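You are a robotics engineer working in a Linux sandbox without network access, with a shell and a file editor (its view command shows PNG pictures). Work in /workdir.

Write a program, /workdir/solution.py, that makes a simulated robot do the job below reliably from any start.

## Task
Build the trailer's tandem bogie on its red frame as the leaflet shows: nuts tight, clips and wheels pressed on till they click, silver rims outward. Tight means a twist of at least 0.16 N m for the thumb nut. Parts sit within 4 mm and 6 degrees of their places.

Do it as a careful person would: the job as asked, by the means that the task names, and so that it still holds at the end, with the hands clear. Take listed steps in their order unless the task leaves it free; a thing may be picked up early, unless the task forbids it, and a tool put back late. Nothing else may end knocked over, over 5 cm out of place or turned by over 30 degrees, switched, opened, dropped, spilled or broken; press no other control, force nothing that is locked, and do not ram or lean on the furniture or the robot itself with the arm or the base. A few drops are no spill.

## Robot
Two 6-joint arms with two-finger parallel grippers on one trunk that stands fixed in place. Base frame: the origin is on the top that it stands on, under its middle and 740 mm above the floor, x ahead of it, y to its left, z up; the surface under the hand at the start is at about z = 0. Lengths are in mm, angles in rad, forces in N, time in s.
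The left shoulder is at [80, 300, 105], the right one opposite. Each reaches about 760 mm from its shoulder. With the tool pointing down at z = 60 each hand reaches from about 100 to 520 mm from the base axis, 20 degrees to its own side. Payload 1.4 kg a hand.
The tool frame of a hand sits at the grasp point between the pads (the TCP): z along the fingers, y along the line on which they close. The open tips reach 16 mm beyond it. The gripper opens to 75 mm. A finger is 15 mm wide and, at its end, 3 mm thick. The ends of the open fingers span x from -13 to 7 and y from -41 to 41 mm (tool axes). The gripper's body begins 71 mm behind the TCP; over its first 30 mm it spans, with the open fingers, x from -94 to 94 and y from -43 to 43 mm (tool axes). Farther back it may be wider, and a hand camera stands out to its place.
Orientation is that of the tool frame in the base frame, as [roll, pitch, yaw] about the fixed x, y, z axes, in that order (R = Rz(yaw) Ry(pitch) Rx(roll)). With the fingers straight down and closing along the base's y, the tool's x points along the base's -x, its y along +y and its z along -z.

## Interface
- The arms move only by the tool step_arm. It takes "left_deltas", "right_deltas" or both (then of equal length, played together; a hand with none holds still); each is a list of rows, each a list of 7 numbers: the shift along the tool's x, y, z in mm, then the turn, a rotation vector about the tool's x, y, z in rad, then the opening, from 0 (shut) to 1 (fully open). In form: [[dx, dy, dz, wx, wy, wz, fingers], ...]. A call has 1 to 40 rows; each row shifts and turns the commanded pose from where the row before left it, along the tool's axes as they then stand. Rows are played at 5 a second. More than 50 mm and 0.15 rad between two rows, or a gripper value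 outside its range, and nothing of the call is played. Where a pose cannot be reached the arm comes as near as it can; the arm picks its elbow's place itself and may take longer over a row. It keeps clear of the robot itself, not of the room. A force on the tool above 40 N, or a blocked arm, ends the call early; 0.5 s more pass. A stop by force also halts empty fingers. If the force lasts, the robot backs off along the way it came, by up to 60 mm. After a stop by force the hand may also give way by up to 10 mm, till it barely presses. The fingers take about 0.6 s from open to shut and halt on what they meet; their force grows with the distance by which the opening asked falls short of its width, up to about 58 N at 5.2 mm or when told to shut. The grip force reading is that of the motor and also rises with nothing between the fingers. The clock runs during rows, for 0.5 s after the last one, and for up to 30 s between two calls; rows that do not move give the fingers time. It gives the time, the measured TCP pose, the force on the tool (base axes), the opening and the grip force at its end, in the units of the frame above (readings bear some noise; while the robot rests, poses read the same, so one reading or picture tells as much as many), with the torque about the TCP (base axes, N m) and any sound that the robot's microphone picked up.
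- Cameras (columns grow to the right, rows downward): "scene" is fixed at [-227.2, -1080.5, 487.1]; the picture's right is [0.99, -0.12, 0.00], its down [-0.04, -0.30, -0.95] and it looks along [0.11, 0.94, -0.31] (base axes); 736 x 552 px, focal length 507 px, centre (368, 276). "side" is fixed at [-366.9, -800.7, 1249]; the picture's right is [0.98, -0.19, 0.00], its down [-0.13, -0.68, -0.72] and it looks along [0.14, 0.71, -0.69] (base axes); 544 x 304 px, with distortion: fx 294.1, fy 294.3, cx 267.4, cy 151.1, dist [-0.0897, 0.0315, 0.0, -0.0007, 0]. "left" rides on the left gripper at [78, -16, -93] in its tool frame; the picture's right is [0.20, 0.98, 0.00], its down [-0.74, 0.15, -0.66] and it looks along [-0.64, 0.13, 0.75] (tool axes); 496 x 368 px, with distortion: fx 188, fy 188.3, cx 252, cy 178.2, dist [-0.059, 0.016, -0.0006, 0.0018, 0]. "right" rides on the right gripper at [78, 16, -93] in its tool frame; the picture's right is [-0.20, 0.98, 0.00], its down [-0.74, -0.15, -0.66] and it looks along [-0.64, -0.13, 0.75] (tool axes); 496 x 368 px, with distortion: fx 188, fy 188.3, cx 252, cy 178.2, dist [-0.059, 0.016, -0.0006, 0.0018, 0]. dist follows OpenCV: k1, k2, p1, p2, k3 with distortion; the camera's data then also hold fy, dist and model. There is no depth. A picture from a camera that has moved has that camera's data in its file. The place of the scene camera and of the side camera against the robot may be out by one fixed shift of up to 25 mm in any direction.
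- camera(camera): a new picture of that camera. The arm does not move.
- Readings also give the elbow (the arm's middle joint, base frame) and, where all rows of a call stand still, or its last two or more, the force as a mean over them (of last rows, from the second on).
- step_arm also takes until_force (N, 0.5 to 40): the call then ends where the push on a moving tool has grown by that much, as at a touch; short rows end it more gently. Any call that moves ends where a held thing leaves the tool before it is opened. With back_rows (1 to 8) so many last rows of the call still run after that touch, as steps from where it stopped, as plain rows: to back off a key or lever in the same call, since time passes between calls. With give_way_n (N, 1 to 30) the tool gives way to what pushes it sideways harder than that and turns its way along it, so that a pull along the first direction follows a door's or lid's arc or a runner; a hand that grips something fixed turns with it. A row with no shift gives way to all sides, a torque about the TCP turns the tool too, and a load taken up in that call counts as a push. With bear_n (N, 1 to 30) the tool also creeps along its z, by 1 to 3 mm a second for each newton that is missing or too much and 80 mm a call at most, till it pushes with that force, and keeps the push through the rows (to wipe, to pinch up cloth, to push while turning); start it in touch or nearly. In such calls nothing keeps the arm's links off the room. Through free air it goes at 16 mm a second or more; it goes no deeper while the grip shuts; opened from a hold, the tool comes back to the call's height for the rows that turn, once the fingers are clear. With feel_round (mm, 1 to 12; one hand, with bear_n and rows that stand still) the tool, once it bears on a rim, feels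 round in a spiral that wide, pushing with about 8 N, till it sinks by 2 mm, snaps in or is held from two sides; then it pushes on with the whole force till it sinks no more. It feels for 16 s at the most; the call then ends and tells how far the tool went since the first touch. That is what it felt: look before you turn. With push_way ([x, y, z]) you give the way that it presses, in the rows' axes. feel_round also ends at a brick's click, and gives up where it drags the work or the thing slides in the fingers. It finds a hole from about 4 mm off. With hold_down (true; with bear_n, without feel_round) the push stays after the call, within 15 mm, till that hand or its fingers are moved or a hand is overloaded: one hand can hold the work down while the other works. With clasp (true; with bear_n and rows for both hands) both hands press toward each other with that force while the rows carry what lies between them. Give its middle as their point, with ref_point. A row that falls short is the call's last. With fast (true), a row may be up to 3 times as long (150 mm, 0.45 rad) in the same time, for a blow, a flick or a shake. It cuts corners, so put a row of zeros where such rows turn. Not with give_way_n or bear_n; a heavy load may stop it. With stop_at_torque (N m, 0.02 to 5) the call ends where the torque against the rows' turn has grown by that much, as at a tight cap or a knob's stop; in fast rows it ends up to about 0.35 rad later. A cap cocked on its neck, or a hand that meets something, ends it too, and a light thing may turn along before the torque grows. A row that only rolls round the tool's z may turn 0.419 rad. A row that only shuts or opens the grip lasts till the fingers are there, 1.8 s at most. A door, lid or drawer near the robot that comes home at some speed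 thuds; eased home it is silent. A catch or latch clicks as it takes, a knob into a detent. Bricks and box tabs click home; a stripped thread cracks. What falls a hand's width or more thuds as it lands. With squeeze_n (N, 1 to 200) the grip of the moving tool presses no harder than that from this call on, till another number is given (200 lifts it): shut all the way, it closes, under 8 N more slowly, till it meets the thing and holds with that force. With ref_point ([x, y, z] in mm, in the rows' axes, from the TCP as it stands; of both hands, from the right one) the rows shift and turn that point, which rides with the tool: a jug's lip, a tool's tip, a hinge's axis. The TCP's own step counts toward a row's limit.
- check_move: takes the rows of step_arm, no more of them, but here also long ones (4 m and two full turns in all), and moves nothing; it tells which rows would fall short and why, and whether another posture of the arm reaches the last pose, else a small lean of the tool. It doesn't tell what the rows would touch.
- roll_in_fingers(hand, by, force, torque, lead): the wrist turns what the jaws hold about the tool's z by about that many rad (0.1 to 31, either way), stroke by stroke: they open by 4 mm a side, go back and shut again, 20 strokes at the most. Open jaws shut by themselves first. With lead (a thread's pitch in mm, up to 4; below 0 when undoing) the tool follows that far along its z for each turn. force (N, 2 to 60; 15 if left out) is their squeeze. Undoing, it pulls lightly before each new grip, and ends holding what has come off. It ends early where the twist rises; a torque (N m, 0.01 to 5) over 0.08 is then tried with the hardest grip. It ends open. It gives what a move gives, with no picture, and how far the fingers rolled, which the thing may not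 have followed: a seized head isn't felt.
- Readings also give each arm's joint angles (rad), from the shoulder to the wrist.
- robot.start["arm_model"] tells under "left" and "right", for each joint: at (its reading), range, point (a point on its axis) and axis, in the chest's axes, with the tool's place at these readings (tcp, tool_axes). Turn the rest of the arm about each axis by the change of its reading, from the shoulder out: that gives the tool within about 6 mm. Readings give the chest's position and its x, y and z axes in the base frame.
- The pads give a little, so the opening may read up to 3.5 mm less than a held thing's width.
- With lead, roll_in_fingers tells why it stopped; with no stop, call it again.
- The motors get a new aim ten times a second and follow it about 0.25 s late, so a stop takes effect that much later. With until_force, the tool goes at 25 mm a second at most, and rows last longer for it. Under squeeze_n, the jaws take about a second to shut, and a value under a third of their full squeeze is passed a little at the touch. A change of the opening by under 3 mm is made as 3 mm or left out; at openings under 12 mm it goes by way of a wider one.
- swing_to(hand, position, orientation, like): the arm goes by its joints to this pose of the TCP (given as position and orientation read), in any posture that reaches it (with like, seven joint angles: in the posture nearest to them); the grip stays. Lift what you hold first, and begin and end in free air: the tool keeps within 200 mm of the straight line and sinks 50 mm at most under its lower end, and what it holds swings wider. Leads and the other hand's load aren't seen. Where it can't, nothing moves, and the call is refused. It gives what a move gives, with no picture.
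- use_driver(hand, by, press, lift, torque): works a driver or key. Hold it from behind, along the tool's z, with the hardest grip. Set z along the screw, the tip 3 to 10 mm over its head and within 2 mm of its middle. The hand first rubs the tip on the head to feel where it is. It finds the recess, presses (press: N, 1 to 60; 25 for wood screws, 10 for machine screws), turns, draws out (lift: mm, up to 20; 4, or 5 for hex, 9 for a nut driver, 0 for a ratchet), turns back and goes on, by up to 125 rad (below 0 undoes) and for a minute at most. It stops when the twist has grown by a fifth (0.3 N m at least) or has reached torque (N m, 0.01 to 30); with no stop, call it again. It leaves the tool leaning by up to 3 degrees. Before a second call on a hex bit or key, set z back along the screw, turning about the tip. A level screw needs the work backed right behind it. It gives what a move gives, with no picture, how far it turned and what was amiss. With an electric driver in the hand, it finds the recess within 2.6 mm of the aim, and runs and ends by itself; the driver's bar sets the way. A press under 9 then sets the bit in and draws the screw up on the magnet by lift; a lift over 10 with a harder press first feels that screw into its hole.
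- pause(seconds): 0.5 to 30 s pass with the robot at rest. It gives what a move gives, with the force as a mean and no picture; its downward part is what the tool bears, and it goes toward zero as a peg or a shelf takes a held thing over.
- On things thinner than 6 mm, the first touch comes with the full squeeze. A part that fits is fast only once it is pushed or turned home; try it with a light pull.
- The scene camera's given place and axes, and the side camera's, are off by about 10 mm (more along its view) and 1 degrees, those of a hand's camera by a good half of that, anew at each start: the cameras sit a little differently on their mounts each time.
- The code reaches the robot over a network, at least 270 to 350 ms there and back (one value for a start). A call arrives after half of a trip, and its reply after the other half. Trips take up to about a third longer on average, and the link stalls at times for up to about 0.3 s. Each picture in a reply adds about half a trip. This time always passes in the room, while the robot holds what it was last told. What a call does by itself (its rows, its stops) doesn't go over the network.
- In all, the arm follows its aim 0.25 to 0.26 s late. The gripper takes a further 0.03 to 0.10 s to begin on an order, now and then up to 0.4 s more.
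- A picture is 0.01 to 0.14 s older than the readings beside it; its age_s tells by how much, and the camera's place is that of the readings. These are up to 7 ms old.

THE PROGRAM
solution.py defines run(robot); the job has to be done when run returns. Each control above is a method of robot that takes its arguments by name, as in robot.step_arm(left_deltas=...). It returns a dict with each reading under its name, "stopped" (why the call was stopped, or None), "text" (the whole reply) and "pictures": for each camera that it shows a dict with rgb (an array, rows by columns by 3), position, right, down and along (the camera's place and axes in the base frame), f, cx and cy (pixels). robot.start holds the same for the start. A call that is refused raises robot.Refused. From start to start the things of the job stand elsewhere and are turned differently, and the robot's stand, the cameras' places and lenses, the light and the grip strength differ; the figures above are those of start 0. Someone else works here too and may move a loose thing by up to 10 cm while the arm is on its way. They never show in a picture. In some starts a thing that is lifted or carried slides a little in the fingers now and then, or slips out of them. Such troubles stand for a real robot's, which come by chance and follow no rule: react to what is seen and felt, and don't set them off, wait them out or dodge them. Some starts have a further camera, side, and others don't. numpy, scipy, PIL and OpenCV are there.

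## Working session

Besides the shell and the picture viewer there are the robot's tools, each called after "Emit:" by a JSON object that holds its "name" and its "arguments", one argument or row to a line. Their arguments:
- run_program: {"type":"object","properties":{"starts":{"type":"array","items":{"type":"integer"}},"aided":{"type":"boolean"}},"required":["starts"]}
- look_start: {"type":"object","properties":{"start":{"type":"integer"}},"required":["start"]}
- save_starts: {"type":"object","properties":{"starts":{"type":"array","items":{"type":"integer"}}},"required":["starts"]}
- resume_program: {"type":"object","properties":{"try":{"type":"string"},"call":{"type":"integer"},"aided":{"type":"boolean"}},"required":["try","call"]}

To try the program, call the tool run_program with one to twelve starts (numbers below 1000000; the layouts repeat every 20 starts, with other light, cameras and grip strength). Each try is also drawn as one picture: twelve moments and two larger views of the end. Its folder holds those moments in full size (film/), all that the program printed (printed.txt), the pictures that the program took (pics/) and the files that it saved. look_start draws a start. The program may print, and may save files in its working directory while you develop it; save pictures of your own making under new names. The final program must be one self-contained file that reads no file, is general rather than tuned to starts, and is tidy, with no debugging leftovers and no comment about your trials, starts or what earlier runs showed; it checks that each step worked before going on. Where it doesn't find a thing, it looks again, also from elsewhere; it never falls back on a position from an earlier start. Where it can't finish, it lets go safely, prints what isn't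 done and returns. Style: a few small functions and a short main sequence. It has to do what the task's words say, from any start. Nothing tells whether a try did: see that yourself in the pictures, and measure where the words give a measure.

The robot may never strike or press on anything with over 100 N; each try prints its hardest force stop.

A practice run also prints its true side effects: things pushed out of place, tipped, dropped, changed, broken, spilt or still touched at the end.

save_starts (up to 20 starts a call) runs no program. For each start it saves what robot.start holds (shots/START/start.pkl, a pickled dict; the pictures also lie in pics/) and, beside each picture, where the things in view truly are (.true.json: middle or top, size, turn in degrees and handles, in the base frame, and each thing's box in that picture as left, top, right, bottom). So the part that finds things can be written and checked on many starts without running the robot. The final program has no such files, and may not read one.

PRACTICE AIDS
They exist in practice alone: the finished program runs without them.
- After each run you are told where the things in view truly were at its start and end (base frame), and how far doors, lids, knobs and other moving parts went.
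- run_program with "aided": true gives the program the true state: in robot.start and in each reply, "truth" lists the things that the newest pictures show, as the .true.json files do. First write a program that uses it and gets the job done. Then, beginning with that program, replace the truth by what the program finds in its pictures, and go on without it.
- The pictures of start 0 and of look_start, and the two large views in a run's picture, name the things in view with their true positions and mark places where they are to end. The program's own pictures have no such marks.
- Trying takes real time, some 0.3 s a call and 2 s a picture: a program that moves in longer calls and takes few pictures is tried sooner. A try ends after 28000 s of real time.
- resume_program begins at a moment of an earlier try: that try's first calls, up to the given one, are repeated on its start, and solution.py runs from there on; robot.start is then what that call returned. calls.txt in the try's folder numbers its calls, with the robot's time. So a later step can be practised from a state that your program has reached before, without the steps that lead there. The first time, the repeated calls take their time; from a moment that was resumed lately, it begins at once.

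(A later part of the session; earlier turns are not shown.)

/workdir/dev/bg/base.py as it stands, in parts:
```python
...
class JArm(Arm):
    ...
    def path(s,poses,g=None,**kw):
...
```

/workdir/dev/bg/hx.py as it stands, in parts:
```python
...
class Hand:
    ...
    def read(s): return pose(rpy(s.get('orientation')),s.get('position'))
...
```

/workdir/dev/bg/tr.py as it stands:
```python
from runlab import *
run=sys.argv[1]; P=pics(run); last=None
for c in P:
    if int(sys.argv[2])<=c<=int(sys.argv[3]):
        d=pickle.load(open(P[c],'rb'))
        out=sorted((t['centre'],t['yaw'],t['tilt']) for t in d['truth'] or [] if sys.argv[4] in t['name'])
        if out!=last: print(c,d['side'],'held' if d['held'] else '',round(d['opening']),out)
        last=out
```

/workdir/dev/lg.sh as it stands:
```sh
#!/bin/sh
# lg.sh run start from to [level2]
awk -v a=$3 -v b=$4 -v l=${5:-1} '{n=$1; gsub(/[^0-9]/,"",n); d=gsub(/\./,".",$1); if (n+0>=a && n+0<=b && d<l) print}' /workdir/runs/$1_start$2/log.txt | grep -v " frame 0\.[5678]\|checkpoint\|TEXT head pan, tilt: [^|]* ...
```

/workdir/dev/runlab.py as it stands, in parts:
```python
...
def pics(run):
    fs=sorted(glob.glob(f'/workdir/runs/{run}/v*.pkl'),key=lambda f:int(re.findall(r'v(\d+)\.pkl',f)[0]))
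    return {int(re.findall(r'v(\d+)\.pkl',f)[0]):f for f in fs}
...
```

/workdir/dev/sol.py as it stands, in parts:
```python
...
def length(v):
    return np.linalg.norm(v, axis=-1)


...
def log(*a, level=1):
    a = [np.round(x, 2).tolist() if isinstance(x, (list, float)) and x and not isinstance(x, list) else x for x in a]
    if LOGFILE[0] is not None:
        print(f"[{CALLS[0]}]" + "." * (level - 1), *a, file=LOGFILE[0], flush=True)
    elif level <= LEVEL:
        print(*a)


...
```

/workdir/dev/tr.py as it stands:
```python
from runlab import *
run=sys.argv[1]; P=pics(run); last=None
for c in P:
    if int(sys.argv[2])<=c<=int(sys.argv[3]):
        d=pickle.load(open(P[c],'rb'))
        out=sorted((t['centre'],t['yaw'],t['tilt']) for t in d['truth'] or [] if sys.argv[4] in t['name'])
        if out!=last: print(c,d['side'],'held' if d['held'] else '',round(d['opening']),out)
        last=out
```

```bash
cd /workdir/dev; (python clipstat.py 045 41 43 45 47 50 51 52 55 57 44; python clipstat.py 044 40 46 48 49 51 62 68 74 43 ) 2>&1 | sed 's/  */ /g' | cut -c1-150
```

```text
41 704 right seat 1 ([0.0, -0.4, 2.0], 0, 1) SNAP | x.out 1 z.out 0.02 | 0.69 [ 1.6 -0.1 -2.9] [ 0. -1.9 -0 | 0 1.1 [-0.5 -1. 1.1
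41 760 left seat 3 ([-1.0, 0.6, 2.0], 0, -1) SNAP | x.out 1 z.out -0.22 | 0.59 [-0.1 0.3 0.1] [-0.1 2.5 0.1] | 0 0.6 [ 0. -0.4 0.6
41 825 left seat 2 None SNAP | x.out -1 z.out 0.55 | 0.63 [ 0.8 -0.5 -0.7] [ 0.1 2.5 -0 | 2.2 1.6 [-0.4 -0.7 1.5
41 884 right seat 0 ([-0.0, -0.4, 2.0], 0, 0) SNAP | x.out 1 z.out -0.13 | 0.68 [-0.2 0.2 1.1] [-0.1 -3.3 0. | 0 0.9 [-0.5 -0.4 0.9
43 695 left seat 3 ([0.7, -1.1, 2.0], 0, 0) SNAP | x.out 1 z.out -0.36 | 0.56 [0.2 0. 0.5] [-0.1 1.1 0.1] 2 | 0 1.2 [ 0.6 -0.1 -0.3
43 747 right seat 1 ([0.3, -0.5, 2.0], 0, 0) SNAP | x.out 1 z.out -0.19 | 0.66 [-1. 0. -0.3] [0. 1.2 0.1] 23 | 0 0.5 [0.3 0.9 0.5
43 831 right seat 0 None SNAP | x.out 1 z.out -0.12 | 0.61 [ 0.1 0.3 -0.5] [ 0. -2.9 0.1 | 0 0.8 [ 0.4 -0.5 0.8
43 933 right seat 2 ([-2.7, 0.3, 2.0], 0, -1) ---- | x.out -1 z.out 0.38 | 0.63 [-1.7 0.1 2.6] [-0. 2.5 0. ] | 0 2.9 [ 0.2 0.3 -0.2
43 984 right seat 2 ([1.3, -0.5, 2.0], 0, 0) ---- | x.out -1 z.out 0.55 | 0.58 [ 3.8 -0.1 0.7] [-0. 3.3 0.1] | 0 0.5 [ 0.1 0.2 -0.3
43 1049 right seat 2 ([-0.7, -0.6, 2.0], 0, 0) SNAP | x.out 1 z.out 0.51 | 0.93 [ 0.8 0. -1.3] [ 0. -1.2 -0. | 2.2 0.6 [0.3 0.6 0.6
45 809 left seat 2 ([0.1, -0.2, 2.0], 0, -1) SNAP | x.out 1 z.out -0.23 | 0.53 [-0.7 0.2 0.4] [-0. 2.9 0.1] | 0 0.3 [ 0.7 -1.4 0.3
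45 866 right seat 1 ([0.1, -0.2, 2.0], 0, 0) SNAP | x.out 1 z.out -0.13 | 0.7 [-0.7 0.3 1.4] [-0. -2.7 0.1] | 0 0.4 [-0.5 0. 0.4
45 954 left seat 3 ([2.5, -1.0, 2.0], 0, -1) SNAP | x.out 1 z.out -0.21 | 0.65 [-0.2 0.5 -1.4] [-0.1 1.6 0.1 | 0 0.2 [0.2 0.4 0.2
45 1065 right seat 0 None SNAP | x.out -1 z.out 0.52 | 0.65 [-1.8 0.2 -0.3] [-0.1 0.6 0.2 | 0 0.4 [-0.5 -0.7 0.4
47 714 left seat 3 ([2.3, -0.4, 0.0], 0, 0) ---- | x.out 1 z.out 0.06 | 0.71 [ 0.7 -0.2 -0.9] [ 0. -4. -0. | -2.2 -0.7 [ 0.5 -0.6 -0.7
47 775 left seat 2 ([0.8, -0.1, 2.0], 0, -1) SNAP | x.out 1 z.out -0.1 | 0.73 [-0. -0.2 0.4] [-0. -4.7 -0. | 0 0.3 [-0.2 -0. 0.3
47 832 right seat 1 ([-0.3, -1.1, 2.0], 0, -1) SNAP | x.out 1 z.out 0.21 | 0.7 [-1. 0. -0.1] [ 0. -1.6 0. ] 2 | 0 0.3 [ 0.4 -0.2 0.3
47 1679 right seat 0 ([0.3, 0.5, 2.0], 0, 0) SNAP | x.out 1 z.out -0.12 | 0.63 [0.8 0.1 0.2] [ 0.1 -3.1 -0. | 0 1.2 [ 0.3 -0.3 1.2
50 721 right seat 0 None SNAP | x.out 1 z.out -0.16 | 0.75 [ 0.3 0.1 -0.5] [ 0. -1. 0.] | 0 -0.2 [ 0.2 -0. -0.2
50 775 left seat 3 ([3.0, -0.4, 2.0], 0, 0) SNAP | x.out 1 z.out -0.21 | 0.68 [ 0. 0.5 -1.6] [-0.1 2.1 0.1] | 0 0.2 [-0.3 1.4 0.2
50 835 left seat 2 ([0.0, -0.4, 2.0], 0, -1) SNAP | x.out 1 z.out -0.5 | 0.64 [ 0.8 0.2 -0.9] [-0. -0.2 0. | 0 1.9 [-0.5 -0.2 -1.6
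50 927 right seat 1 ([0.0, 0.6, 2.0], 0, 2) SNAP | x.out 1 z.out 0.05 | 0.7 [-0.5 0.4 0.7] [-0.1 -2.5 0.1] | 0 0.5 [ 0.5 -0.4 0.5
51 1053 left seat 1 ([-0.7, 0.4, 2.0], 0, -1) SNAP | x.out 1 z.out -0.35 | 0.59 [-0.5 0.2 -0.6] [ 0.1 0.7 -0. | 0 0.8 [ 1.2 0.5 -0.4
51 1134 right seat 0 ([0.7, -1.1, 2.0], 0, -1) SNAP | x.out 1 z.out -0.13 | 0.64 [-0.8 0.2 0. ] [ 0. -2.6 0. ] | 0 0.4 [-1.2 -0.2 0.4
51 1229 right seat 2 ([-0.8, -1.2, 2.0], 0, -1) ---- | x.out -1 z.out 0.47 | 0.55 [ 0.9 0. -0.2] [ 0. -2.1 0. ] | 0 0.8 [-0.3 -0.5 -0.2
51 1316 right seat 2 ([-0.8, -0.2, 2.0], 0, 0) SNAP | x.out -1 z.out 0.3 | 0.63 [ 0.7 -0. -0.8] [-0. -2.4 0. | 0 2.0 [ 0.6 -0. -0.4
51 1711 left seat 3 ([1.8, -0.2, 2.0], 0, -1) ---- | x.out -1 z.out 0.54 | 0.67 [ 1.3 0.3 -1.8] [-0.1 2.9 0. | 0 0.5 [2.3 0.1 0.5
51 1768 left seat 3 ([1.7, -1.2, 2.0], 0, -4) SNAP | x.out -1 z.out 0.54 | 0.61 [ 1.2 0.2 -0.5] [ 0. 2.6 -0. | 0 1.4 [ 1. -0.5 0.6
52 985 left seat 3 ([-0.0, -1.4, 2.0], 0, 0) SNAP | x.out 1 z.out -0.11 | 0.8 [ 0.1 -0.3 1.3] [ 0.1 -4.5 -0. | 2.2 -0.1 [-0.3 1. -0.1
52 1048 right seat 1 ([0.0, -0.4, 2.0], 0, 0) SNAP | x.out 1 z.out -0.13 | 0.57 [-0.8 0.1 0. ] [-0. -2.4 0.1] | 0 0.7 [ 0.5 -0.6 0.7
52 1114 right seat 0 ([-0.0, -0.4, 2.0], 0, -1) SNAP | x.out -1 z.out 0.65 | 0.67 [-0.3 -0. 0.3] [ 0.1 -1.3 -0. | 0 0.8 [-0.4 -0.5 0.8
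52 1199 left seat 2 ([0.0, 0.6, 2.0], 0, 0) SNAP | x.out 1 z.out -0.3 | 0.68 [ 0.8 -0.1 -0.2] [-0.1 -3.1 - | 0 2.9 [0.4 0.6 0.4
52 1532 left seat 3 None ---- | x.out 1 z.out -0.17 | 0.66 [ 0.1 -0.1 0.7] [ 0. -0.3 -0. | 0 -0.1 [ 0.5 -1.7 -0.1
55 769 left seat 3 ([-0.2, -0.1, 2.0], 0, -1) SNAP | x.out 1 z.out -0.15 | 0.72 [ 0.1 -0.1 0.5] [ 0.1 -1.6 -0 | 0 0.6 [-0.6 -0.6 0.6
55 819 left seat 2 ([-0.7, -0.6, 2.0], 0, -1) SNAP | x.out 1 z.out -0.37 | 0.66 [ 0.7 0.6 -1.5] [-0.1 1.3 0.1 | 0 1.3 [-0.6 -0.3 1.3
55 904 right seat 1 ([-0.7, -0.6, 2.0], 0, 0) SNAP | x.out 1 z.out -0.06 | 0.69 [-1.6 0.1 1.6] [-0. 3.4 -0. ] | 0 1.2 [-0. 0.3 1.2
55 992 right seat 0 None SNAP | x.out 1 z.out -0.24 | 0.61 [ 0. -0. 0.7] [-0. 3.8 0. ] 2 | 0 0.6 [-0.1 0. 0.6
57 1021 right seat 0 ([0.7, 0.3, 2.0], 0, 0) SNAP | x.out 1 z.out -0.37 | 0.58 [-0.3 -0.1 0.3] [0. 1.3 0. ] | 0 1.6 [0.3 0. 0.4
57 1131 left seat 3 ([-2.7, -3.4, 4.0], 27, 0) ---- | x.out 1 z.out -0.39 | 0.58 [ 0.6 0.1 -0.2] [-0. 1.9 0. ] | 0 9.6 [ 0.9 -0. 8.5
57 1196 left seat 2 None SNAP | x.out 1 z.out -0.5 | 0.61 [ 0.1 0.3 -0.8] [-0. -0.9 0.1 | 0 0.6 [-0.4 -1.2 -1.9
57 1367 right seat 1 ([-0.2, -0.6, 2.0], 0, -1) SNAP | x.out 1 z.out 0.02 | 0.74 [-0.1 0. -0.1] [ 0.1 -1.8 -0. | 0 1.5 [-0.1 0.1 1.5
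57 1456 left seat 3 ([-4.4, -0.2, 0.0], 0, -1) ---- | x.out 1 z.out -0.52 | 0.66 [ 0.1 0.6 -1.1] [0.1 0.8 0. ] | 2.2 -0.1 [-0.4 -1.3 -2.9
57 1503 left seat 3 ([-0.4, -0.6, 2.0], 0, 2) SNAP | x.out 1 z.out -0.37 | 0.52 [-0.5 0.1 1. ] [-0. 1.1 0.1] | 0 1.4 [-0.7 -0.4 -0.7
44 733 right seat 3 ([0.4, -0.2, 2.0], 0, 0) SNAP | x.out 1 z.out 0.39 | 0.86 [ 1.4 0. -0.1] [-0. -3.7 -0. | 0 1.2 [-0.8 0.7 1.2
44 783 left seat 2 ([0.0, -1.3, 2.0], 0, -1) SNAP | x.out 1 z.out -0.39 | 0.65 [ 1.9 0.6 -2.3] [-0.1 2.7 0.1 | 0 1.0 [ 0.6 0.1 -0.8
44 830 right seat 0 ([0.4, -0.2, 2.0], 0, -1) SNAP | x.out 1 z.out 0.03 | 0.54 [-1.4 0.1 -0.2] [-0. -1.8 0.1 | 0 0.3 [ 1. -1. 0.3
44 881 right seat 1 None SNAP | x.out 1 z.out 0.23 | 0.73 [ 0.5 -0. -2. ] [ 0. -3.7 0. | 0 1.8 [ 1.3 -0.7 1.8
40 676 left seat 2 ([-0.4, -0.0, 2.0], 0, 0) SNAP | x.out 1 z.out 0.09 | 0.69 [ 1.3 0.1 -0.9] [-0. -4.6 0.1 | 0 0.0 [-0.2 -0.1 0. 
40 727 right seat 0 ([0.1, 0.6, 2.0], 0, 0) SNAP | x.out -1 z.out 0.38 | 0.63 [0.2 0.1 0.2] [-0. 2. 0.1] 23 | 0 2.6 [ 0.2 -1.2 -1. 
40 779 left seat 3 ([1.3, -0.2, 2.0], 0, -1) SNAP | x.out 1 z.out 0.36 | 0.8 [ 2.1 -0.1 -2.4] [ 0. -10.9 -0 | 0 1.4 [0.5 1.3 1.4
40 835 left seat 1 ([-0.5, -1.0, 2.0], 0, 2) SNAP | x.out -1 z.out 0.65 | 0.71 [-0.2 0.1 0.3] [-0. 0.5 0.1] | 0 1.1 [ 0.1 -0.4 1.1
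46 682 right seat 0 ([0.4, -0.6, 2.0], 0, 0) SNAP | x.out 1 z.out 0.07 | 0.62 [-0.3 -0. -0.4] [ 0.1 -3.6 -0 | 0 0.4 [ 0.2 -0.7 0.4
46 733 right seat 2 ([-1.3, 0.0, 2.0], 0, -1) SNAP | x.out 1 z.out 0.22 | 0.72 [ 0.4 -0. 0.4] [ 0.1 -2.8 -0. | 0 1.0 [0.3 0.2 1. 
46 785 left seat 3 ([-0.4, -0.1, 2.0], 0, 0) SNAP | x.out 1 z.out -0.13 | 0.77 [ 1.9 0. -0.9] [ 0. -3.1 -0. | 0 0.7 [0.4 0.5 0.7
46 837 right seat 1 ([0.0, -0.4, 2.0], 0, -2) SNAP | x.out 1 z.out -0.35 | 0.67 [ 0.2 -0.2 -1.6] [ 0.1 0.9 -0 | 0 0.8 [-1.4 0.2 -1.1
48 802 left seat 2 ([0.6, -1.2, 2.0], 0, 1) SNAP | x.out 1 z.out -0.11 | 0.6 [ 0.6 0.1 -1. ] [ 0. -3.9 0. ] | 0 0.2 [-0.4 0.1 0.2
48 863 right seat 3 ([-0.4, -0.3, 2.0], 0, 1) SNAP | x.out 1 z.out -0.15 | 0.69 [ 1.6 -0.1 -2.2] [ 0.1 -1.4 - | 0 1.1 [-0.6 -0.4 1.1
48 912 right seat 1 ([0.6, -1.2, 2.0], 0, -2) SNAP | x.out -1 z.out 0.31 | 0.65 [ 1. -0.1 -1.6] [ 0.1 -2.2 -0 | 0 3.5 [-0.4 0. 0.3
48 1029 left seat 0 ([-0.4, -0.3, 2.0], 0, 1) SNAP | x.out -1 z.out 0.27 | 0.58 [ 0.1 -0.1 1.1] [ 0. -4.3 -0. | 0 3.6 [-0.9 1.8 0.1
49 739 left seat 3 ([-1.3, -1.9, 2.0], 0, 0) SNAP | x.out 1 z.out -0.14 | 0.8 [ 1.1 0. -1.6] [ 0.1 -1. -0.1] | 0 2.6 [0.8 1.3 2.6
49 796 right seat 0 ([0.4, 0.4, 2.0], 0, 0) SNAP | x.out 1 z.out 0.26 | 0.69 [-0.4 -0. -0. ] [-0. -5.2 0. | 0 0.8 [-0.5 -0.6 0.8
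49 846 right seat 2 None SNAP | x.out -1 z.out 0.54 | 0.68 [ 0.9 -0.2 -1.8] [ 0. 2.8 -0. | 0 1.4 [0.6 0.4 1.1
49 899 right seat 1 ([0.5, -0.6, 2.0], 0, 0) SNAP | x.out -1 z.out 0.52 | 0.65 [0.4 0.1 0.1] [0. 0.7 0. ] 23 | 0 0.6 [ 0.1 -0.3 -0.2
51 1010 left seat 3 ([-2.3, -1.0, 2.0], 0, -1) SNAP | x.out -1 z.out 0.37 | 0.59 [-1.1 0. 0.2] [-0. 1.9 0.1] 2 | 0 2.1 [-0.3 0.1 0.5
51 1057 left seat 1 ([0.3, -0.5, 2.0], 0, -1) SNAP | x.out 1 z.out -0.34 | 0.57 [ 0.3 0.1 -0.7] [-0. 0.8 0. ] | 0 -0.3 [ 0.8 -0.2 -1.2
51 1171 right seat 0 ([-0.2, -0.1, 2.0], 0, 0) SNAP | x.out 1 z.out -0.12 | 0.68 [ 1.1 -0.1 -1.4] [ 0. -2.6 -0 | 0 0.3 [-0.2 -0.1 0.3
51 1307 right seat 2 ([-4.7, -0.8, 0.0], 0, 0) ---- | x.out -1 z.out 0.4 | 0.6 [-0.3 -0.2 0.5] [ 0. 3.5 -0.2] | 0 2.9 [-1.1 0.1 0.3
51 1393 right seat 2 ([-0.7, 0.4, 2.0], 0, -1) SNAP | x.out -1 z.out 0.41 | 0.6 [ 0.2 -0.1 0.2] [ 0. 4.2 -0.1] | 0 0.8 [ 1.4 0.5 -1.8
62 738 right seat 0 ([-0.6, -1.2, 2.0], 0, 1) SNAP | x.out 1 z.out -0.15 | 0.76 [ 1. 0. -2.2] [ 0.1 -1.4 -0. | 0 -0.2 [ 0.1 -0.1 -0.2
62 788 left seat 3 ([0.1, 0.7, 2.0], 0, 0) SNAP | x.out 1 z.out 0.12 | 0.72 [-0.6 0. 1. ] [ 0. 3.1 -0. ] | 0 0.2 [1.5 1.3 0.2
62 838 left seat 1 ([-0.7, 0.5, 2.0], 0, 0) SNAP | x.out 1 z.out 0.03 | 0.81 [ 1.8 0.1 -1.3] [-0. -1.9 0.1 | 0 0.6 [0.9 0.4 0.6
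62 918 right seat 2 ([-0.1, -1.4, 2.0], 0, 2) SNAP | x.out -1 z.out 0.34 | 0.61 [-0.3 -0.1 0.6] [-0. 0.4 -0. | 0 3.0 [-0.3 0.6 -0.5
68 846 right seat 3 ([-0.5, 0.7, 2.0], 0, 0) SNAP | x.out 1 z.out -0.14 | 0.84 [ 0.6 0. -1.2] [ 0. -1.8 0. ] | 0 0.5 [-0.2 -1.1 0.5
68 900 left seat 2 ([-0.4, -1.1, 2.0], 0, 0) SNAP | x.out 1 z.out -0.21 | 0.67 [0.6 0. 0.8] [-0. 2. -0.] 23. | 0 0.4 [0.7 0.1 0.4
68 957 right seat 1 ([-0.3, -0.1, 2.0], 0, 0) ---- | x.out -1 z.out 0.32 | 0.81 [ 3. 0.1 -2.3] [ 0.1 -1.5 -0. | 0 0.9 [-1.1 -0.9 -3.1
68 1010 right seat 1 ([-0.4, -1.1, 2.0], 0, 0) SNAP | x.out -1 z.out 0.46 | 0.73 [ 1.8 0.1 -2.6] [ 0.1 -2.6 -0 | 0 1.3 [-1. -0.6 -0.2
68 1149 left seat 0 ([0.6, -0.2, 2.0], 0, 2) ---- | x.out -1 z.out 0.5 | 0.64 [ 0.3 -0. -0.3] [-0.1 -0. 0.1 | 0 3.5 [-1.5 0.2 -0.3
68 1222 left seat 0 ([0.7, -1.2, 2.0], 0, 0) SNAP | x.out -1 z.out 0.45 | 0.72 [ 0.9 0.1 -1.3] [ 0.1 -0.4 0. | 0 1.6 [-0.5 -0.9 -0.6
74 693 left seat 2 ([0.8, -1.6, 2.0], 0, 0) SNAP | x.out 1 z.out 0.39 | 0.86 [ 1.9 0.1 -2.5] [-0. -2.9 -0. | 0 1.1 [0.9 0.3 1.1
74 741 left seat 1 ([-0.1, 0.5, 2.0], 0, 0) SNAP | x.out 1 z.out -0.0 | 0.83 [ 2.2 0.2 -2.5] [ 0.1 -0.2 0. | 0 1.0 [-0.7 0.1 1. 
74 796 left seat 3 ([0.2, 0.8, 2.0], 0, 1) SNAP | x.out 1 z.out 0.51 | 0.92 [ 1.9 0. -0.2] [-0. -0.5 0.1] | 0 3.9 [-0. 0.2 0.2
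74 858 left seat 0 None ---- | x.out -1 z.out 0.25 | 0.67 [ 0.7 0.1 -0.1] [ 0. -5. 0.] | 0 3.1 [-0.7 0.9 0.5
74 909 right seat 0 None SNAP | x.out 1 z.out 0.04 | 0.86 [ 0.7 0.1 -0. ] [-0. -2.5 -0. | 0 0.7 [0.2 0.8 0.7
```

```bash
cd /workdir/dev; for x in "045 43 915 934" "045 43 966 985" "045 43 1030 1050" "045 51 1208 1230" "045 51 1298 1317" "045 51 1690 1712" "045 51 1750 1769" "044 68 938 958" "044 68 990 1011" "044 68 1130 1150" "044 68 1200 1223" "044 74 840 859"; do set -- $x; echo "-- $x"; ./lg.sh $1 $2 $3 $4 | grep "cheapest\|press" | sed 's/^\[[0-9]*\] //; s/\[[-0-9., ]*\]$//' | tr '\n' '|' | cut -c1-330; echo; done
```

```text
-- 045 43 915 934
press 22 [0.3 -0.5 1.3] |press 28 [0.4 -0.1 3.4] |press 33 [0.3 -0.5 2.3] |press 37 [0. -0.8 2.1] |press 44 [0. -1. 2.1] |pressed [0.3 -0.8 2. ] |

-- 045 43 966 985
press 22 [-0.3 -0. 2.4] |press 28 [-0.7 -0.5 2.1] |press 33 [-0.8 -0.6 2. ] |press 37 [-0.8 -0.4 2.1] |press 44 [-0.6 -0.7 2. ] |pressed [-0.6 -0.5 2.2] |

-- 045 43 1030 1050
cheapest right 4.4 (418.3,-54.0,89.2 yaw 135 z [0.16, -0.16, -0.97])|press 22 [0.3 0.4 2.5] |pressed [-0.2 -0.1 2.5] snap|

-- 045 51 1208 1230
cheapest right 23.1 (475.3,-52.7,89.3 yaw -165 z [0.28, 0.08, -0.96])|press 22 [-0.3 0.9 2.1] |press 28 [0.4 1.6 2.6] |press 33 [-0.4 2.2 2.3] |press 37 [-0.1 2.1 2.2] |press 44 [-0. 1.5 1.8] |pressed [0.3 1.5 2.1] |

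-- 045 51 1298 1317
cheapest right 23.0 (475.2,-52.9,89.3 yaw -165 z [0.28, 0.08, -0.96])|press 22 [-0.3 0.2 1.8] |press 28 [-1.1 -0.6 3. ] |press 33 [-1.3 -0.6 2.3] |pressed [-1.3 -0.8 1.7] snap|

-- 045 51 1690 1712
press 22 [3. -0.4 3.1] |press 28 [4. 0.6 3. ] |press 33 [4.7 1.2 2.9] |press 37 [5.5 2.1 2.8] |press 44 [5. 1.7 2.9] |pressed [4.1 0.5 2.8] |

-- 045 51 1750 1769
cheapest left 23.9 (472.4,52.5,89.4 yaw 150 z [0.31, -0.18, -0.93])|press 22 [0.1 -0.4 3.4] |pressed [-0.3 -0.4 2.7] snap|

-- 044 68 938 958
press 22 [0.4 -0.2 2.3] |press 28 [0.5 -0.1 2.6] |press 33 [0.8 -0.2 3.4] |press 37 [1. -0.6 2.5] |press 44 [1.2 -0.8 2.8] |pressed [1.3 -0.4 2.5] |

-- 044 68 990 1011
cheapest right 22.0 (445.7,-85.6,89.3 yaw 180 z [0.29, 0.0, -0.96])|press 22 [-0.4 -0.2 2.1] |press 28 [-0.1 -0.6 2.7] |press 33 [0. -0.6 2.7] |pressed [-0.8 -1.2 1.4] snap|

-- 044 68 1130 1150
press 22 [-0.4 -0.1 2.3] |press 28 [-0.2 0.1 2.5] |press 33 [-0.6 -0.6 2.5] |press 37 [-0.4 -0.6 2.2] |press 44 [0.2 -0.6 2.8] |pressed [-0.3 -0.2 2.6] |

-- 044 68 1200 1223
cheapest left 26.0 (452.6,21.1,90.3 yaw -165 z [0.41, 0.11, -0.91])|press 22 [0.3 -1. 2.7] |press 28 [0.8 -0.5 3.5] |press 33 [1.1 -0.3 4. ] |pressed [0.7 -0.6 2.5] snap|

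-- 044 74 840 859
press 22 [-0.8 0.8 1.4] |press 28 [-0.8 1.6 2.5] |press 33 [-2.1 3. 2.5] |press 37 [-4.4 5.5 3.5] |pressed [-8.5 6.5 3. ] |
```

```bash
cd /workdir; grep -n "finger_points\|^TIP\|^PAD\|BODY_POINTS\|FINGER" src/*.py | head -20; sed -n 150,229p src/b_shapes.py
```

```text
src/b_shapes.py:150:FINGER_RINGS = (16, 7, -4.4, 0, 2.8), (-11, 7.1, -28.5, .8, 7.5), (-56, 7, -68, 3.75, 26.5)
src/b_shapes.py:151:FINGER = np.array([box(x, (inner, outer), [z]) for z, *x, inner, outer in FINGER_RINGS])
src/b_shapes.py:152:BODY_POINTS = np.concatenate([box(np.linspace(-94, 94, 9), np.linspace(-43, 43, 5), [-71]),
src/b_shapes.py:156:PAD, TIP = np.array([1, 0, 12]), np.array([7, 0, 16])
src/b_shapes.py:162:    inner, outer = (np.interp(-z, -FINGER[:, 0, 2], FINGER[:, k, 1]) for k in (0, 1))
src/b_shapes.py:168:FINGER_POINTS = np.concatenate([box((-1.5, 1.3, 4.2), [0], [16]), *map(finger_ring, np.r_[16:-15:-4.5, -18:-57:-7.5])])
src/b_shapes.py:171:def finger_points(opening):
src/b_shapes.py:173:    one = FINGER_POINTS + np.multiply.outer(opening, Y / 2)[..., None, :]
src/b_shapes.py:180:    shape = Shape(*[((np.concatenate(FINGER[k:k + 2]) + opening / 2 * Y) * [1, s, 1], DARK) for k in (0, 1) for s in (-1, 1)])
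src/b_shapes.py:200:        fingers = apply(self.grips, finger_points(self.widths + 2)[:, None])
src/f_heights.py:74:        fingers = apply(tools, np.concatenate([finger_points(opening), finger_points(opening + CLEARANCE)], -2))
src/f_heights.py:77:        body = apply(tools, BODY_POINTS)
src/g_motion.py:159:        return np.concatenate([finger_points(max(self.opening, self.fingers))[::2], BODY_POINTS, *load]).astype(np.float32)
src/i_planning.py:184:    tight = (7 - above(room.wide, apply(paths, BODY_POINTS)).min((1, 2))).clip(0)
src/j_steps.py:243:    lowest = min(bottom(kind.shape, tool @ arm.held), apply(tool, finger_points(arm.grasp.width + CLEARANCE))[:, 2].min())
FINGER_RINGS = (16, 7, -4.4, 0, 2.8), (-11, 7.1, -28.5, .8, 7.5), (-56, 7, -68, 3.75, 26.5)
FINGER = np.array([box(x, (inner, outer), [z]) for z, *x, inner, outer in FINGER_RINGS])
BODY_POINTS = np.concatenate([box(np.linspace(-94, 94, 9), np.linspace(-43, 43, 5), [-71]),
                              box([-102], (-20, 0, 20), [-58]),
                              box((-94, 100), (-40, -20, 0, 20, 40), [-115]),
                              lathe((40, -166), (40, -240), sides=8) - 44 * X])
PAD, TIP = np.array([1, 0, 12]), np.array([7, 0, 16])
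WIDEST = 75


def finger_ring(z):
    """Points round a finger at some height. Its back counts as one straight slope."""
    inner, outer = (np.interp(-z, -FINGER[:, 0, 2], FINGER[:, k, 1]) for k in (0, 1))
    back = -4.4 - 1.17 * (16 - z)
    side = np.linspace(7, back, 5 if z > 15 else 3 if z > -15 else 5)
    return np.r_[box(side, [outer], [z]), box((7, back), [inner], [z]), [[back, (inner + outer) / 2, z]]]


FINGER_POINTS = np.concatenate([box((-1.5, 1.3, 4.2), [0], [16]), *map(finger_ring, np.r_[16:-15:-4.5, -18:-57:-7.5])])


def finger_points(opening):
    """Points on both fingers in the tool frame, for each opening."""
    one = FINGER_POINTS + np.multiply.outer(opening, Y / 2)[..., None, :]
    return np.concatenate([one, one * [1, -1, 1]], -2)


@cache
def hand_shape(opening):
    """The fingers in the tool frame, with the edges that stand free of the gripper's body."""
    shape = Shape(*[((np.concatenate(FINGER[k:k + 2]) + opening / 2 * Y) * [1, s, 1], DARK) for k in (0, 1) for s in (-1, 1)])
    shape.edges = shape.edges[shape.edges[:, 2] > -42]
    return shape


class Kind:
    """One sort of part, about its own middle.

    A grip is (point between the pads, closing axis, width); the hand may come from any side of that axis,
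    and the first grip is the one to mount it with. A part comes to its seat from "entry" mm away. "play" is how
    far the hand may stay above its planned height in picking, and how far the part may stop short of its seat."""

    def __init__(self, name, shape, paint, grips, seats, rests, flips, turns, entry, play):
        self.name, self.shape, self.paint, self.entry, self.play = name, shape, paint, entry, play
        self.seats, self.rests, self.round = np.array(seats), np.array(rests), turns > 2
        self.symmetries = np.concatenate([turn(Z, np.arange(turns) * 2 * np.pi / turns) @ F for F in (SAME, *flips)])
        self.widths = np.array([width for *_, width in grips for _ in (1, -1)], float)
        around = turn(Y, np.arange(APPROACHES) * 2 * np.pi / APPROACHES) @ shift(-PAD)
        self.grips = np.array([shift(point) @ ONTO[np.argmax(axis)] @ side @ around
                               for point, axis, _ in grips for side in (SAME, turn(Z, np.pi))])
        fingers = apply(self.grips, finger_points(self.widths + 2)[:, None])
        self.usable = (shape.depth(fingers) < 0).all(-1)


SAME, FLIP, ON_X, ON_Y = np.eye(4), turn(X, np.pi), turn(Y, -np.pi / 2), turn(X, np.pi / 2)
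ONTO = turn(Z, np.pi / 2), SAME, ON_Y
APPROACHES = 36
RAILS, AXLES, AXLE_HEIGHT = (-34, 34), (-52.4, 52.4), 57

FRAME = frame_shape()
SPRING = Kind("leaf spring", spring_shape(), DARK,
              [((0, 0, -3), X, 14), ((0, 0, -5), Z, 12)] + [((0, y, 9.2), Y, 16.5) for y in AXLES],
              [shift([x, 0, 51]) for x in RAILS], (SAME, ON_X, FLIP), [], 2, 38, (3, 9.5))
WASHER = Kind("washer", ring_shape(9, 4, 3.5, ANY, LIGHT, True), LIGHT, [((0, 0, 0), Y, 18)],
              [shift([x, 0, 56]) for x in RAILS], (SAME, ON_Y), [FLIP], 24, 27, (4, 6))
NUT = Kind("thumb nut", ring_shape(12.5, 5.4, 3.3, BRASS, BRASS, False), BRASS, [((0, 0, 0), Y, 25)],
           [shift([x, 0, 65.5]) for x in RAILS], (SAME, ON_Y), [FLIP], 24, 18, (4, 6.8))
AXLE = Kind("axle", axle_shape(), DARK, [((0, 0, 0), X, 10)],
            [shift([0, y, AXLE_HEIGHT]) @ turn(Z, np.pi / 2) @ ON_Y for y in AXLES], [ON_Y], [FLIP], 4, 21, (4, 4))
CLIP = Kind("clip", clip_shape(), ORANGE, [((0, 0, 1), Y, 24), ((0, 0, 1), X, 14)],
            [shift([x, y, 60]) for x in RAILS for y in AXLES], (SAME, ON_X, ON_Y, FLIP), [], 2, 19, (4, 6))
WHEEL = Kind("wheel", wheel_shape(0), DARK, [((0, 25, 0), Z, 26)],
             [shift([72 * s, y, AXLE_HEIGHT]) @ turn(Z, s * np.pi / 2) @ ON_Y for s in (-1, 1) for y in AXLES],
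             (ON_Y, SAME), [], 18, 40, (4, 8))
SPRING.usable[4:] &= SPRING.grips[4:, :, 2, 2] < .3
WHEEL.usable &= WHEEL.grips[..., 1, 2] < -.8
KINDS = SPRING, WASHER, NUT, AXLE, CLIP, WHEEL
CRADLE, CRADLED, CRADLE_FLOOR = Shape((box((-22, 22), (-40, 40), (0, 22)), ANY)), (-28.7, 28.7), 7
PAIR = copy(WHEEL)
PAIR.shape, PAIR.rests = wheel_shape(*CRADLED), WHEEL.rests[:1]
```

```bash
cd /workdir/dev; cat > leadstat.py <<'E'
import re,glob,sys,collections
seqs=collections.defaultdict(list)
for r in sys.argv[1:]:
  for f in sorted(glob.glob(f'/workdir/runs/{r}_start*/log.txt')):
    cur=[];kind=None
    for l in open(f):
        m=re.match(r'\[(\d+)\] led in ([a-z ]+) (\d) (\S+) (\S+) ',l)
        if m: kind=m.group(2); cur.append(f'{m.group(4)}:{float(m.group(5)):.0f}'); c=m.group(1)
        elif 'caught' in l: cur.append('CAUGHT')
        elif cur and ('checkpoint' in l): seqs[kind].append((f.split('/')[3].replace('_start','/')+'@'+c,cur)); cur=[]
for k,v in seqs.items():
    print('==',k,len(v),'first-time',sum(len(c)==1 for _,c in v))
    for n,c in v:
        if len(c)>1: print('  ',n,' '.join(c))
E
python leadstat.py 043 044 045
```

```text
== leaf spring 45 first-time 35
   044/43@266 0:25 2.2:25 -2.2:25 0:25 4.4:25 -4.4:25 2j:25 (-0-2j):25 0:25 (3+2j):24 (3-2j):25 CAUGHT
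   044/43@502 0:34 2.2:34 -2.2:33 CAUGHT
   044/46@104 0:28 2.2:4
   045/43@93 0:28 2.2:6
   045/43@127 0:29 CAUGHT
   045/47@163 0:28 2.2:5
   045/52@103 0:30 2.2:30 CAUGHT
   045/52@393 0:28 2.2:28 -2.2:6
   045/55@118 0:31 2.2:31 -2.2:8
   045/55@205 0:29 2.2:28 -2.2:28 0:8
== washer 40 first-time 36
   044/62@280 0:16 CAUGHT
   045/45@358 0:16 2.2:-1
   045/50@250 0:15 2.2:-2
   045/51@363 0:16 2.2:-1
== thumb nut 40 first-time 40
== axle 40 first-time 36
   044/46@595 0:10 2.2:0
   045/44@673 0:8 2.2:0
   045/45@754 0:9 2.2:-1
   045/51@923 0:10 2.2:11 -2.2:0
== clip 91 first-time 85
   045/41@805 0:10 2.2:2
   045/43@1028 0:8 2.2:1
   045/47@696 0:8 2.2:8 -2.2:-1
   045/52@966 0:8 2.2:-0
   045/57@1112 0:10 2.2:10 -2.2:10 0:10 CAUGHT
   045/57@1431 0:9 2.2:-0
== wheel 69 first-time 60
   044/48@1280 0:13 2.2:4
   045/41@1000 0:23 2.2:23 -2.2:20 0:22 4.4:24 -4.4:0
   045/41@1141 0:19 2.2:22 -2.2:1
   045/41@1238 0:19 2.2:22 -2.2:-0
   045/43@1342 0:23 2.2:10 -2.2:1
   045/44@988 0:19 2.2:22 -2.2:0
   045/44@1066 0:21 2.2:0
   045/45@1134 0:18 2.2:21 -2.2:-1
   045/45@1287 0:20 2.2:23 -2.2:0
```

```bash
cd /workdir/dev; grep "found clip" ../runs/045_start51/log.txt | cut -c1-120; ./lg.sh 045 51 1317 1640 | grep -v "route\|cheapest\|choose" | cut -c1-170 | head -30; python tr.py 045_start51 1 1640 clip | grep -o "\[[0-9. ,-]*\], [-0-9.]*, [0-9]*" | sort | uniq -c | sort -rn | head -12; ./lg.sh 045 51 120 200 | grep -v "route\|cheapest\|choose" | cut -c1-170 | head
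```

```text
[47] found clip (384.1,132.3,7.5 yaw -13 z [0.0, 0.0, 1.0]) 0.68 0
[47] found clip (218.4,286.2,6.9 yaw -98 z [0.0, 0.0, 1.0]) 0.67 0
[47] found clip (326.7,489.4,5.6 yaw 5 z [-0.0, 0.01, 1.0]) 0.62 0
[47] found clip (651.3,338.9,5.9 yaw 123 z [-0.0, 0.0, 1.0]) 0.52 0
[1318] SEATED clip 2 (0.83, [0.0, -0.0, -1.0]) (0.44, [-0.0, -0.0, 5.0])
[1327] inspect clip left (651.4,339.4,3.7 yaw -56 z [-0.0, 0.0, 1.0]) 0.49 [0.1 0.5 -2.2]
[1327] TROUBLE the clip isn't where it was
[1336] searched clip []
[1336] TROUBLE no clip is to be seen
[1387] searched clip []
[1387] TROUBLE no clip is to be seen
[1440] searched clip [('(651.1,338.5,5.7 yaw 127 z [-0.0, -0.0, 1.0])', np.float64(0.54))]
[1450] inspect clip left (650.5,339.9,6.7 yaw -58 z [0.0, 0.0, -1.0]) 0.37 [-0.6 1.4 1.1]
[1450] TROUBLE the clip isn't where it was
[1459] searched clip []
[1459] TROUBLE no clip is to be seen
[1511] searched clip []
[1511] TROUBLE no clip is to be seen
[1562] searched clip [('(651.2,338.4,5.8 yaw -51 z [0.0, 0.0, 1.0])', np.float64(0.53))]
[1571] inspect clip left (649.8,342.0,7.0 yaw -50 z [-0.0, -0.0, 1.0]) 0.46 [-1.4 3.6 1.2]
[1579] hover clip 0.52 [2.1 0.1 0.1] [-0.1 0. 1. ] (644.5,337.5,17.8 yaw -140 z [0.49, 0.41, -0.77])
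[1588] gripped 1.3 13.3 [0.6 0. 1.2]
[1588] drop inf 22.9 (270.0,-70.0,7.5 yaw 0 z [0.0, 0.0, 1.0]) 0.0
[1592] load 0.9 [0.6 0.2 -1.9] [0. 0. 0.1] 13.3
[1613] inspect clip left (283.2,-71.8,8.0 yaw -3 z [0.0, 0.0, 1.0]) 0.73 [0.8 1. 0.5]
[1618] hover clip 0.68 [0.6 -0.4 -0.1] [-0.1 0. 0.1] (278.1,-71.6,19.9 yaw 177 z [0.5, -0.02, -0.87])
[1627] gripped 0.9 23.2 [1.3 0. 0.1]
[1627] drop inf 22.0 (270.0,0.0,7.5 yaw 0 z [0.0, 0.0, 1.0]) 0.0
[1630] load 0.68 [-1. 0.3 -2.6] [0. 2.8 0. ] 23.2
     88 [627.0, 355.0, 7.0], -51.0, 0
     62 [395.0, -41.0, 60.0], -179.0, 0
     52 [462.0, -39.0, 60.0], -178.0, 0
     51 [390.0, 63.0, 60.0], -178.0, 0
     32 [301.0, 496.0, 7.0], -175.0, 0
     24 [363.0, 143.0, 7.0], 155.0, 0
     19 [363.0, 143.0, 7.0], 156.0, 0
     17 [199.0, 291.0, 7.0], 82.0, 0
     15 [367.0, 143.0, 7.0], 167.0, 0
      5 [462.0, -39.0, 62.0], -178.0, 0
      3 [274.0, -63.0, 7.0], 179.0, 0
      3 [259.0, 9.0, 7.0], -179.0, 0
[127] led in leaf spring 0 0 7.5 [-0.5 0.8 2.5] [-0.3, 1.6, 7.3] (404.7,2.8,64.2 yaw 91 z [0.0, -0.51, -0.86])
[131] SEATED leaf spring 0 (0.6, [-0.0, 1.0, 1.0]) (0.39, [-1.0, -0.0, 6.0])
[136] inspect leaf spring left (430.0,302.8,7.3 yaw -42 z [-0.89, -0.46, 0.0]) 0.7 [-1.9 1.4 -0.1]
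[139] hover leaf spring 0.54 [-0.4 -0.5 -0. ] [0.5 -0.3 -0.3] (391.7,342.1,17.7 yaw -153 z [0.57, 0.29, -0.77])
[146] TROUBLE the fingers met something
[153] inspect leaf spring left (436.0,301.7,6.6 yaw -119 z [-0.91, -0.4, -0.0]) 0.71 [6.3 -0.7 -0.7]
[155] hover leaf spring 0.45 [0.3 0.3 0.2] [0.4 -0.2 -0.6] (400.0,343.0,17.0 yaw -156 z [0.59, 0.26, -0.77])
[160] TROUBLE the fingers met something
[166] inspect leaf spring left (440.2,302.0,6.6 yaw -68 z [-0.94, -0.35, 0.0]) 0.68 [3.9 0. -0.3]
[168] hover leaf spring 0.62 [-0.1 0.6 1.1] [-0.8 -0.2 0. ] (444.6,304.7,18.6 yaw 111 z [0.06, -0.15, -0.99])
```

```bash
cd /workdir/dev; cat > inspstat.py <<'E'
from runlab import *
import re,collections
NAME={'leaf spring':'spring','washer':'washer','thumb nut':'nut','axle':'axle','clip':'clip','wheel':'wheel'}
def isk(t,k): n=t['name']; return NAME[k] in n and (k!='axle' or 'clip' not in n) and 'cradle' not in n
rows=collections.defaultdict(list)
for r in sys.argv[1:]:
  for d in sorted(glob.glob(f'/workdir/runs/{r}_start*')):
    run=os.path.basename(d); P=pics(run); cs=sorted(P); L=open(d+'/log.txt').read().split('\n')
    T={}
    def truth(c):
        if c not in T: T[c]=pickle.load(open(P[c],'rb'))['truth'] or []
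        return T[c]
    tr=[t for c in cs[:22] for t in truth(c)]; A=[];B=[];known=[]
    for l in L:
        m=re.match(r'\[\d+\] found ([a-z ]+) \((\S+),(\S+),(\S+) yaw.*\) (\S+)',l)
        if m:
            p=np.array(m.groups()[1:4],float); known.append((m.group(1),p,float(m.group(5))))
            c=[np.array(t['centre']) for t in tr if isk(t,m.group(1))]
            if c and float(m.group(5))>.55:
                c=min(c,key=lambda c:length(c-p))
                if length(c-p)<50: A.append(p[:2]);B.append(c[:2])
    M=cv2.estimateAffinePartial2D(np.array(A),np.array(B),ransacReprojThreshold=8)[0]
    for l in L:
        m=re.match(r'\[\d+\] searched ([a-z ]+) \[(.*)',l)
        if m:
            for x in re.findall(r"\((\S+),(\S+),(\S+) yaw[^)]*\)', np.float64\((\S+?)\)",m.group(2).replace("('","")): known.append((m.group(1),np.array(x[:3],float),float(x[3])))
        m=re.match(r'\[(\d+)\] inspect ([a-z ]+) (left|right) \((\S+),(\S+),(\S+) yaw.*\) (\S+) \[(.*)\]',l)
        if not m: continue
        c=int(m.group(1));k=m.group(2);p=np.array(m.groups()[3:6],float);q=float(m.group(7));dp=np.array(m.group(8).split(),float)
        pt=M@np.r_[p[:2],1]
        near=[length(np.array(t['centre'][:2])-pt) for cc in cs if c-9<=cc<=c for t in truth(cc) if isk(t,k)]
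        real=min(near,default=99)<14
        pr=[x for x in known if x[0]==k and length(x[1]-(p-dp))<3]
        rows[k,real].append((q,round(length(dp)),pr[-1][2] if pr else 1,run.replace('_start','/'),c))
for (k,real),v in sorted(rows.items()):
    v=sorted(v); print(k,'REAL' if real else 'false',len(v),[x[:3] for x in (v[:9] if real else v[-12:])])
E
python inspstat.py 043 044 045
```

```text
axle false 1 [(0.2, 22, 0.7)]
axle REAL 49 [(0.38, 56, 0.69), (0.54, 2, 0.5), (0.59, 33, 1), (0.62, 1, 0.66), (0.63, 1, 0.67), (0.63, 2, 0.64), (0.64, 65, 0.62), (0.66, 1, 0.69), (0.66, 2, 0.63)]
clip false 7 [(0.05, 18, 0.6), (0.46, 6, 0.58), (0.67, 4, 0.74), (0.71, 2, 0.64), (0.73, 3, 0.56), (0.76, 3, 0.68), (0.76, 3, 1)]
clip REAL 152 [(0.37, 2, 0.54), (0.4, 63, 1), (0.46, 4, 0.53), (0.49, 2, 0.52), (0.51, 2, 0.53), (0.53, 1, 0.53), (0.54, 3, 0.42), (0.55, 3, 0.58), (0.56, 2, 0.62)]
leaf spring false 27 [(0.43, 6, 1), (0.43, 11, 1), (0.43, 27, 0.37), (0.43, 29, 0.39), (0.44, 5, 0.33), (0.46, 13, 0.44), (0.48, 14, 0.41), (0.49, 5, 0.44), (0.5, 9, 1), (0.5, 23, 1), (0.51, 20, 1), (0.56, 29, 0.45)]
leaf spring REAL 76 [(0.18, 12, 0.65), (0.36, 20, 0.35), (0.43, 1, 0.5), (0.43, 3, 1), (0.44, 5, 1), (0.49, 1, 1), (0.49, 4, 1), (0.5, 4, 0.5), (0.51, 32, 0.33)]
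thumb nut REAL 44 [(0.04, 14, 0.84), (0.55, 4, 0.55), (0.62, 2, 0.7), (0.66, 3, 0.7), (0.68, 3, 0.66), (0.7, 3, 0.75), (0.72, 6, 0.61), (0.73, 1, 0.79), (0.73, 3, 1)]
washer false 7 [(0.07, 20, 0.65), (0.2, 12, 0.66), (0.3, 7, 0.47), (0.34, 4, 0.37), (0.4, 6, 0.37), (0.43, 7, 0.37), (0.52, 5, 0.51)]
washer REAL 44 [(0.52, 7, 0.4), (0.56, 12, 0.38), (0.57, 1, 0.65), (0.64, 2, 0.43), (0.68, 1, 0.64), (0.68, 3, 0.57), (0.7, 1, 0.56), (0.7, 1, 0.64), (0.71, 1, 0.59)]
wheel false 5 [(0.29, 24, 0.34), (0.3, 29, 0.34), (0.34, 25, 0.41), (0.47, 26, 0.69), (0.47, 38, 0.69)]
wheel REAL 113 [(0.29, 7, 0.46), (0.31, 5, 0.4), (0.31, 7, 0.41), (0.31, 7, 0.47), (0.32, 2, 0.47), (0.39, 11, 0.68), (0.45, 0, 1), (0.46, 0, 0.66), (0.46, 0, 1)]
```

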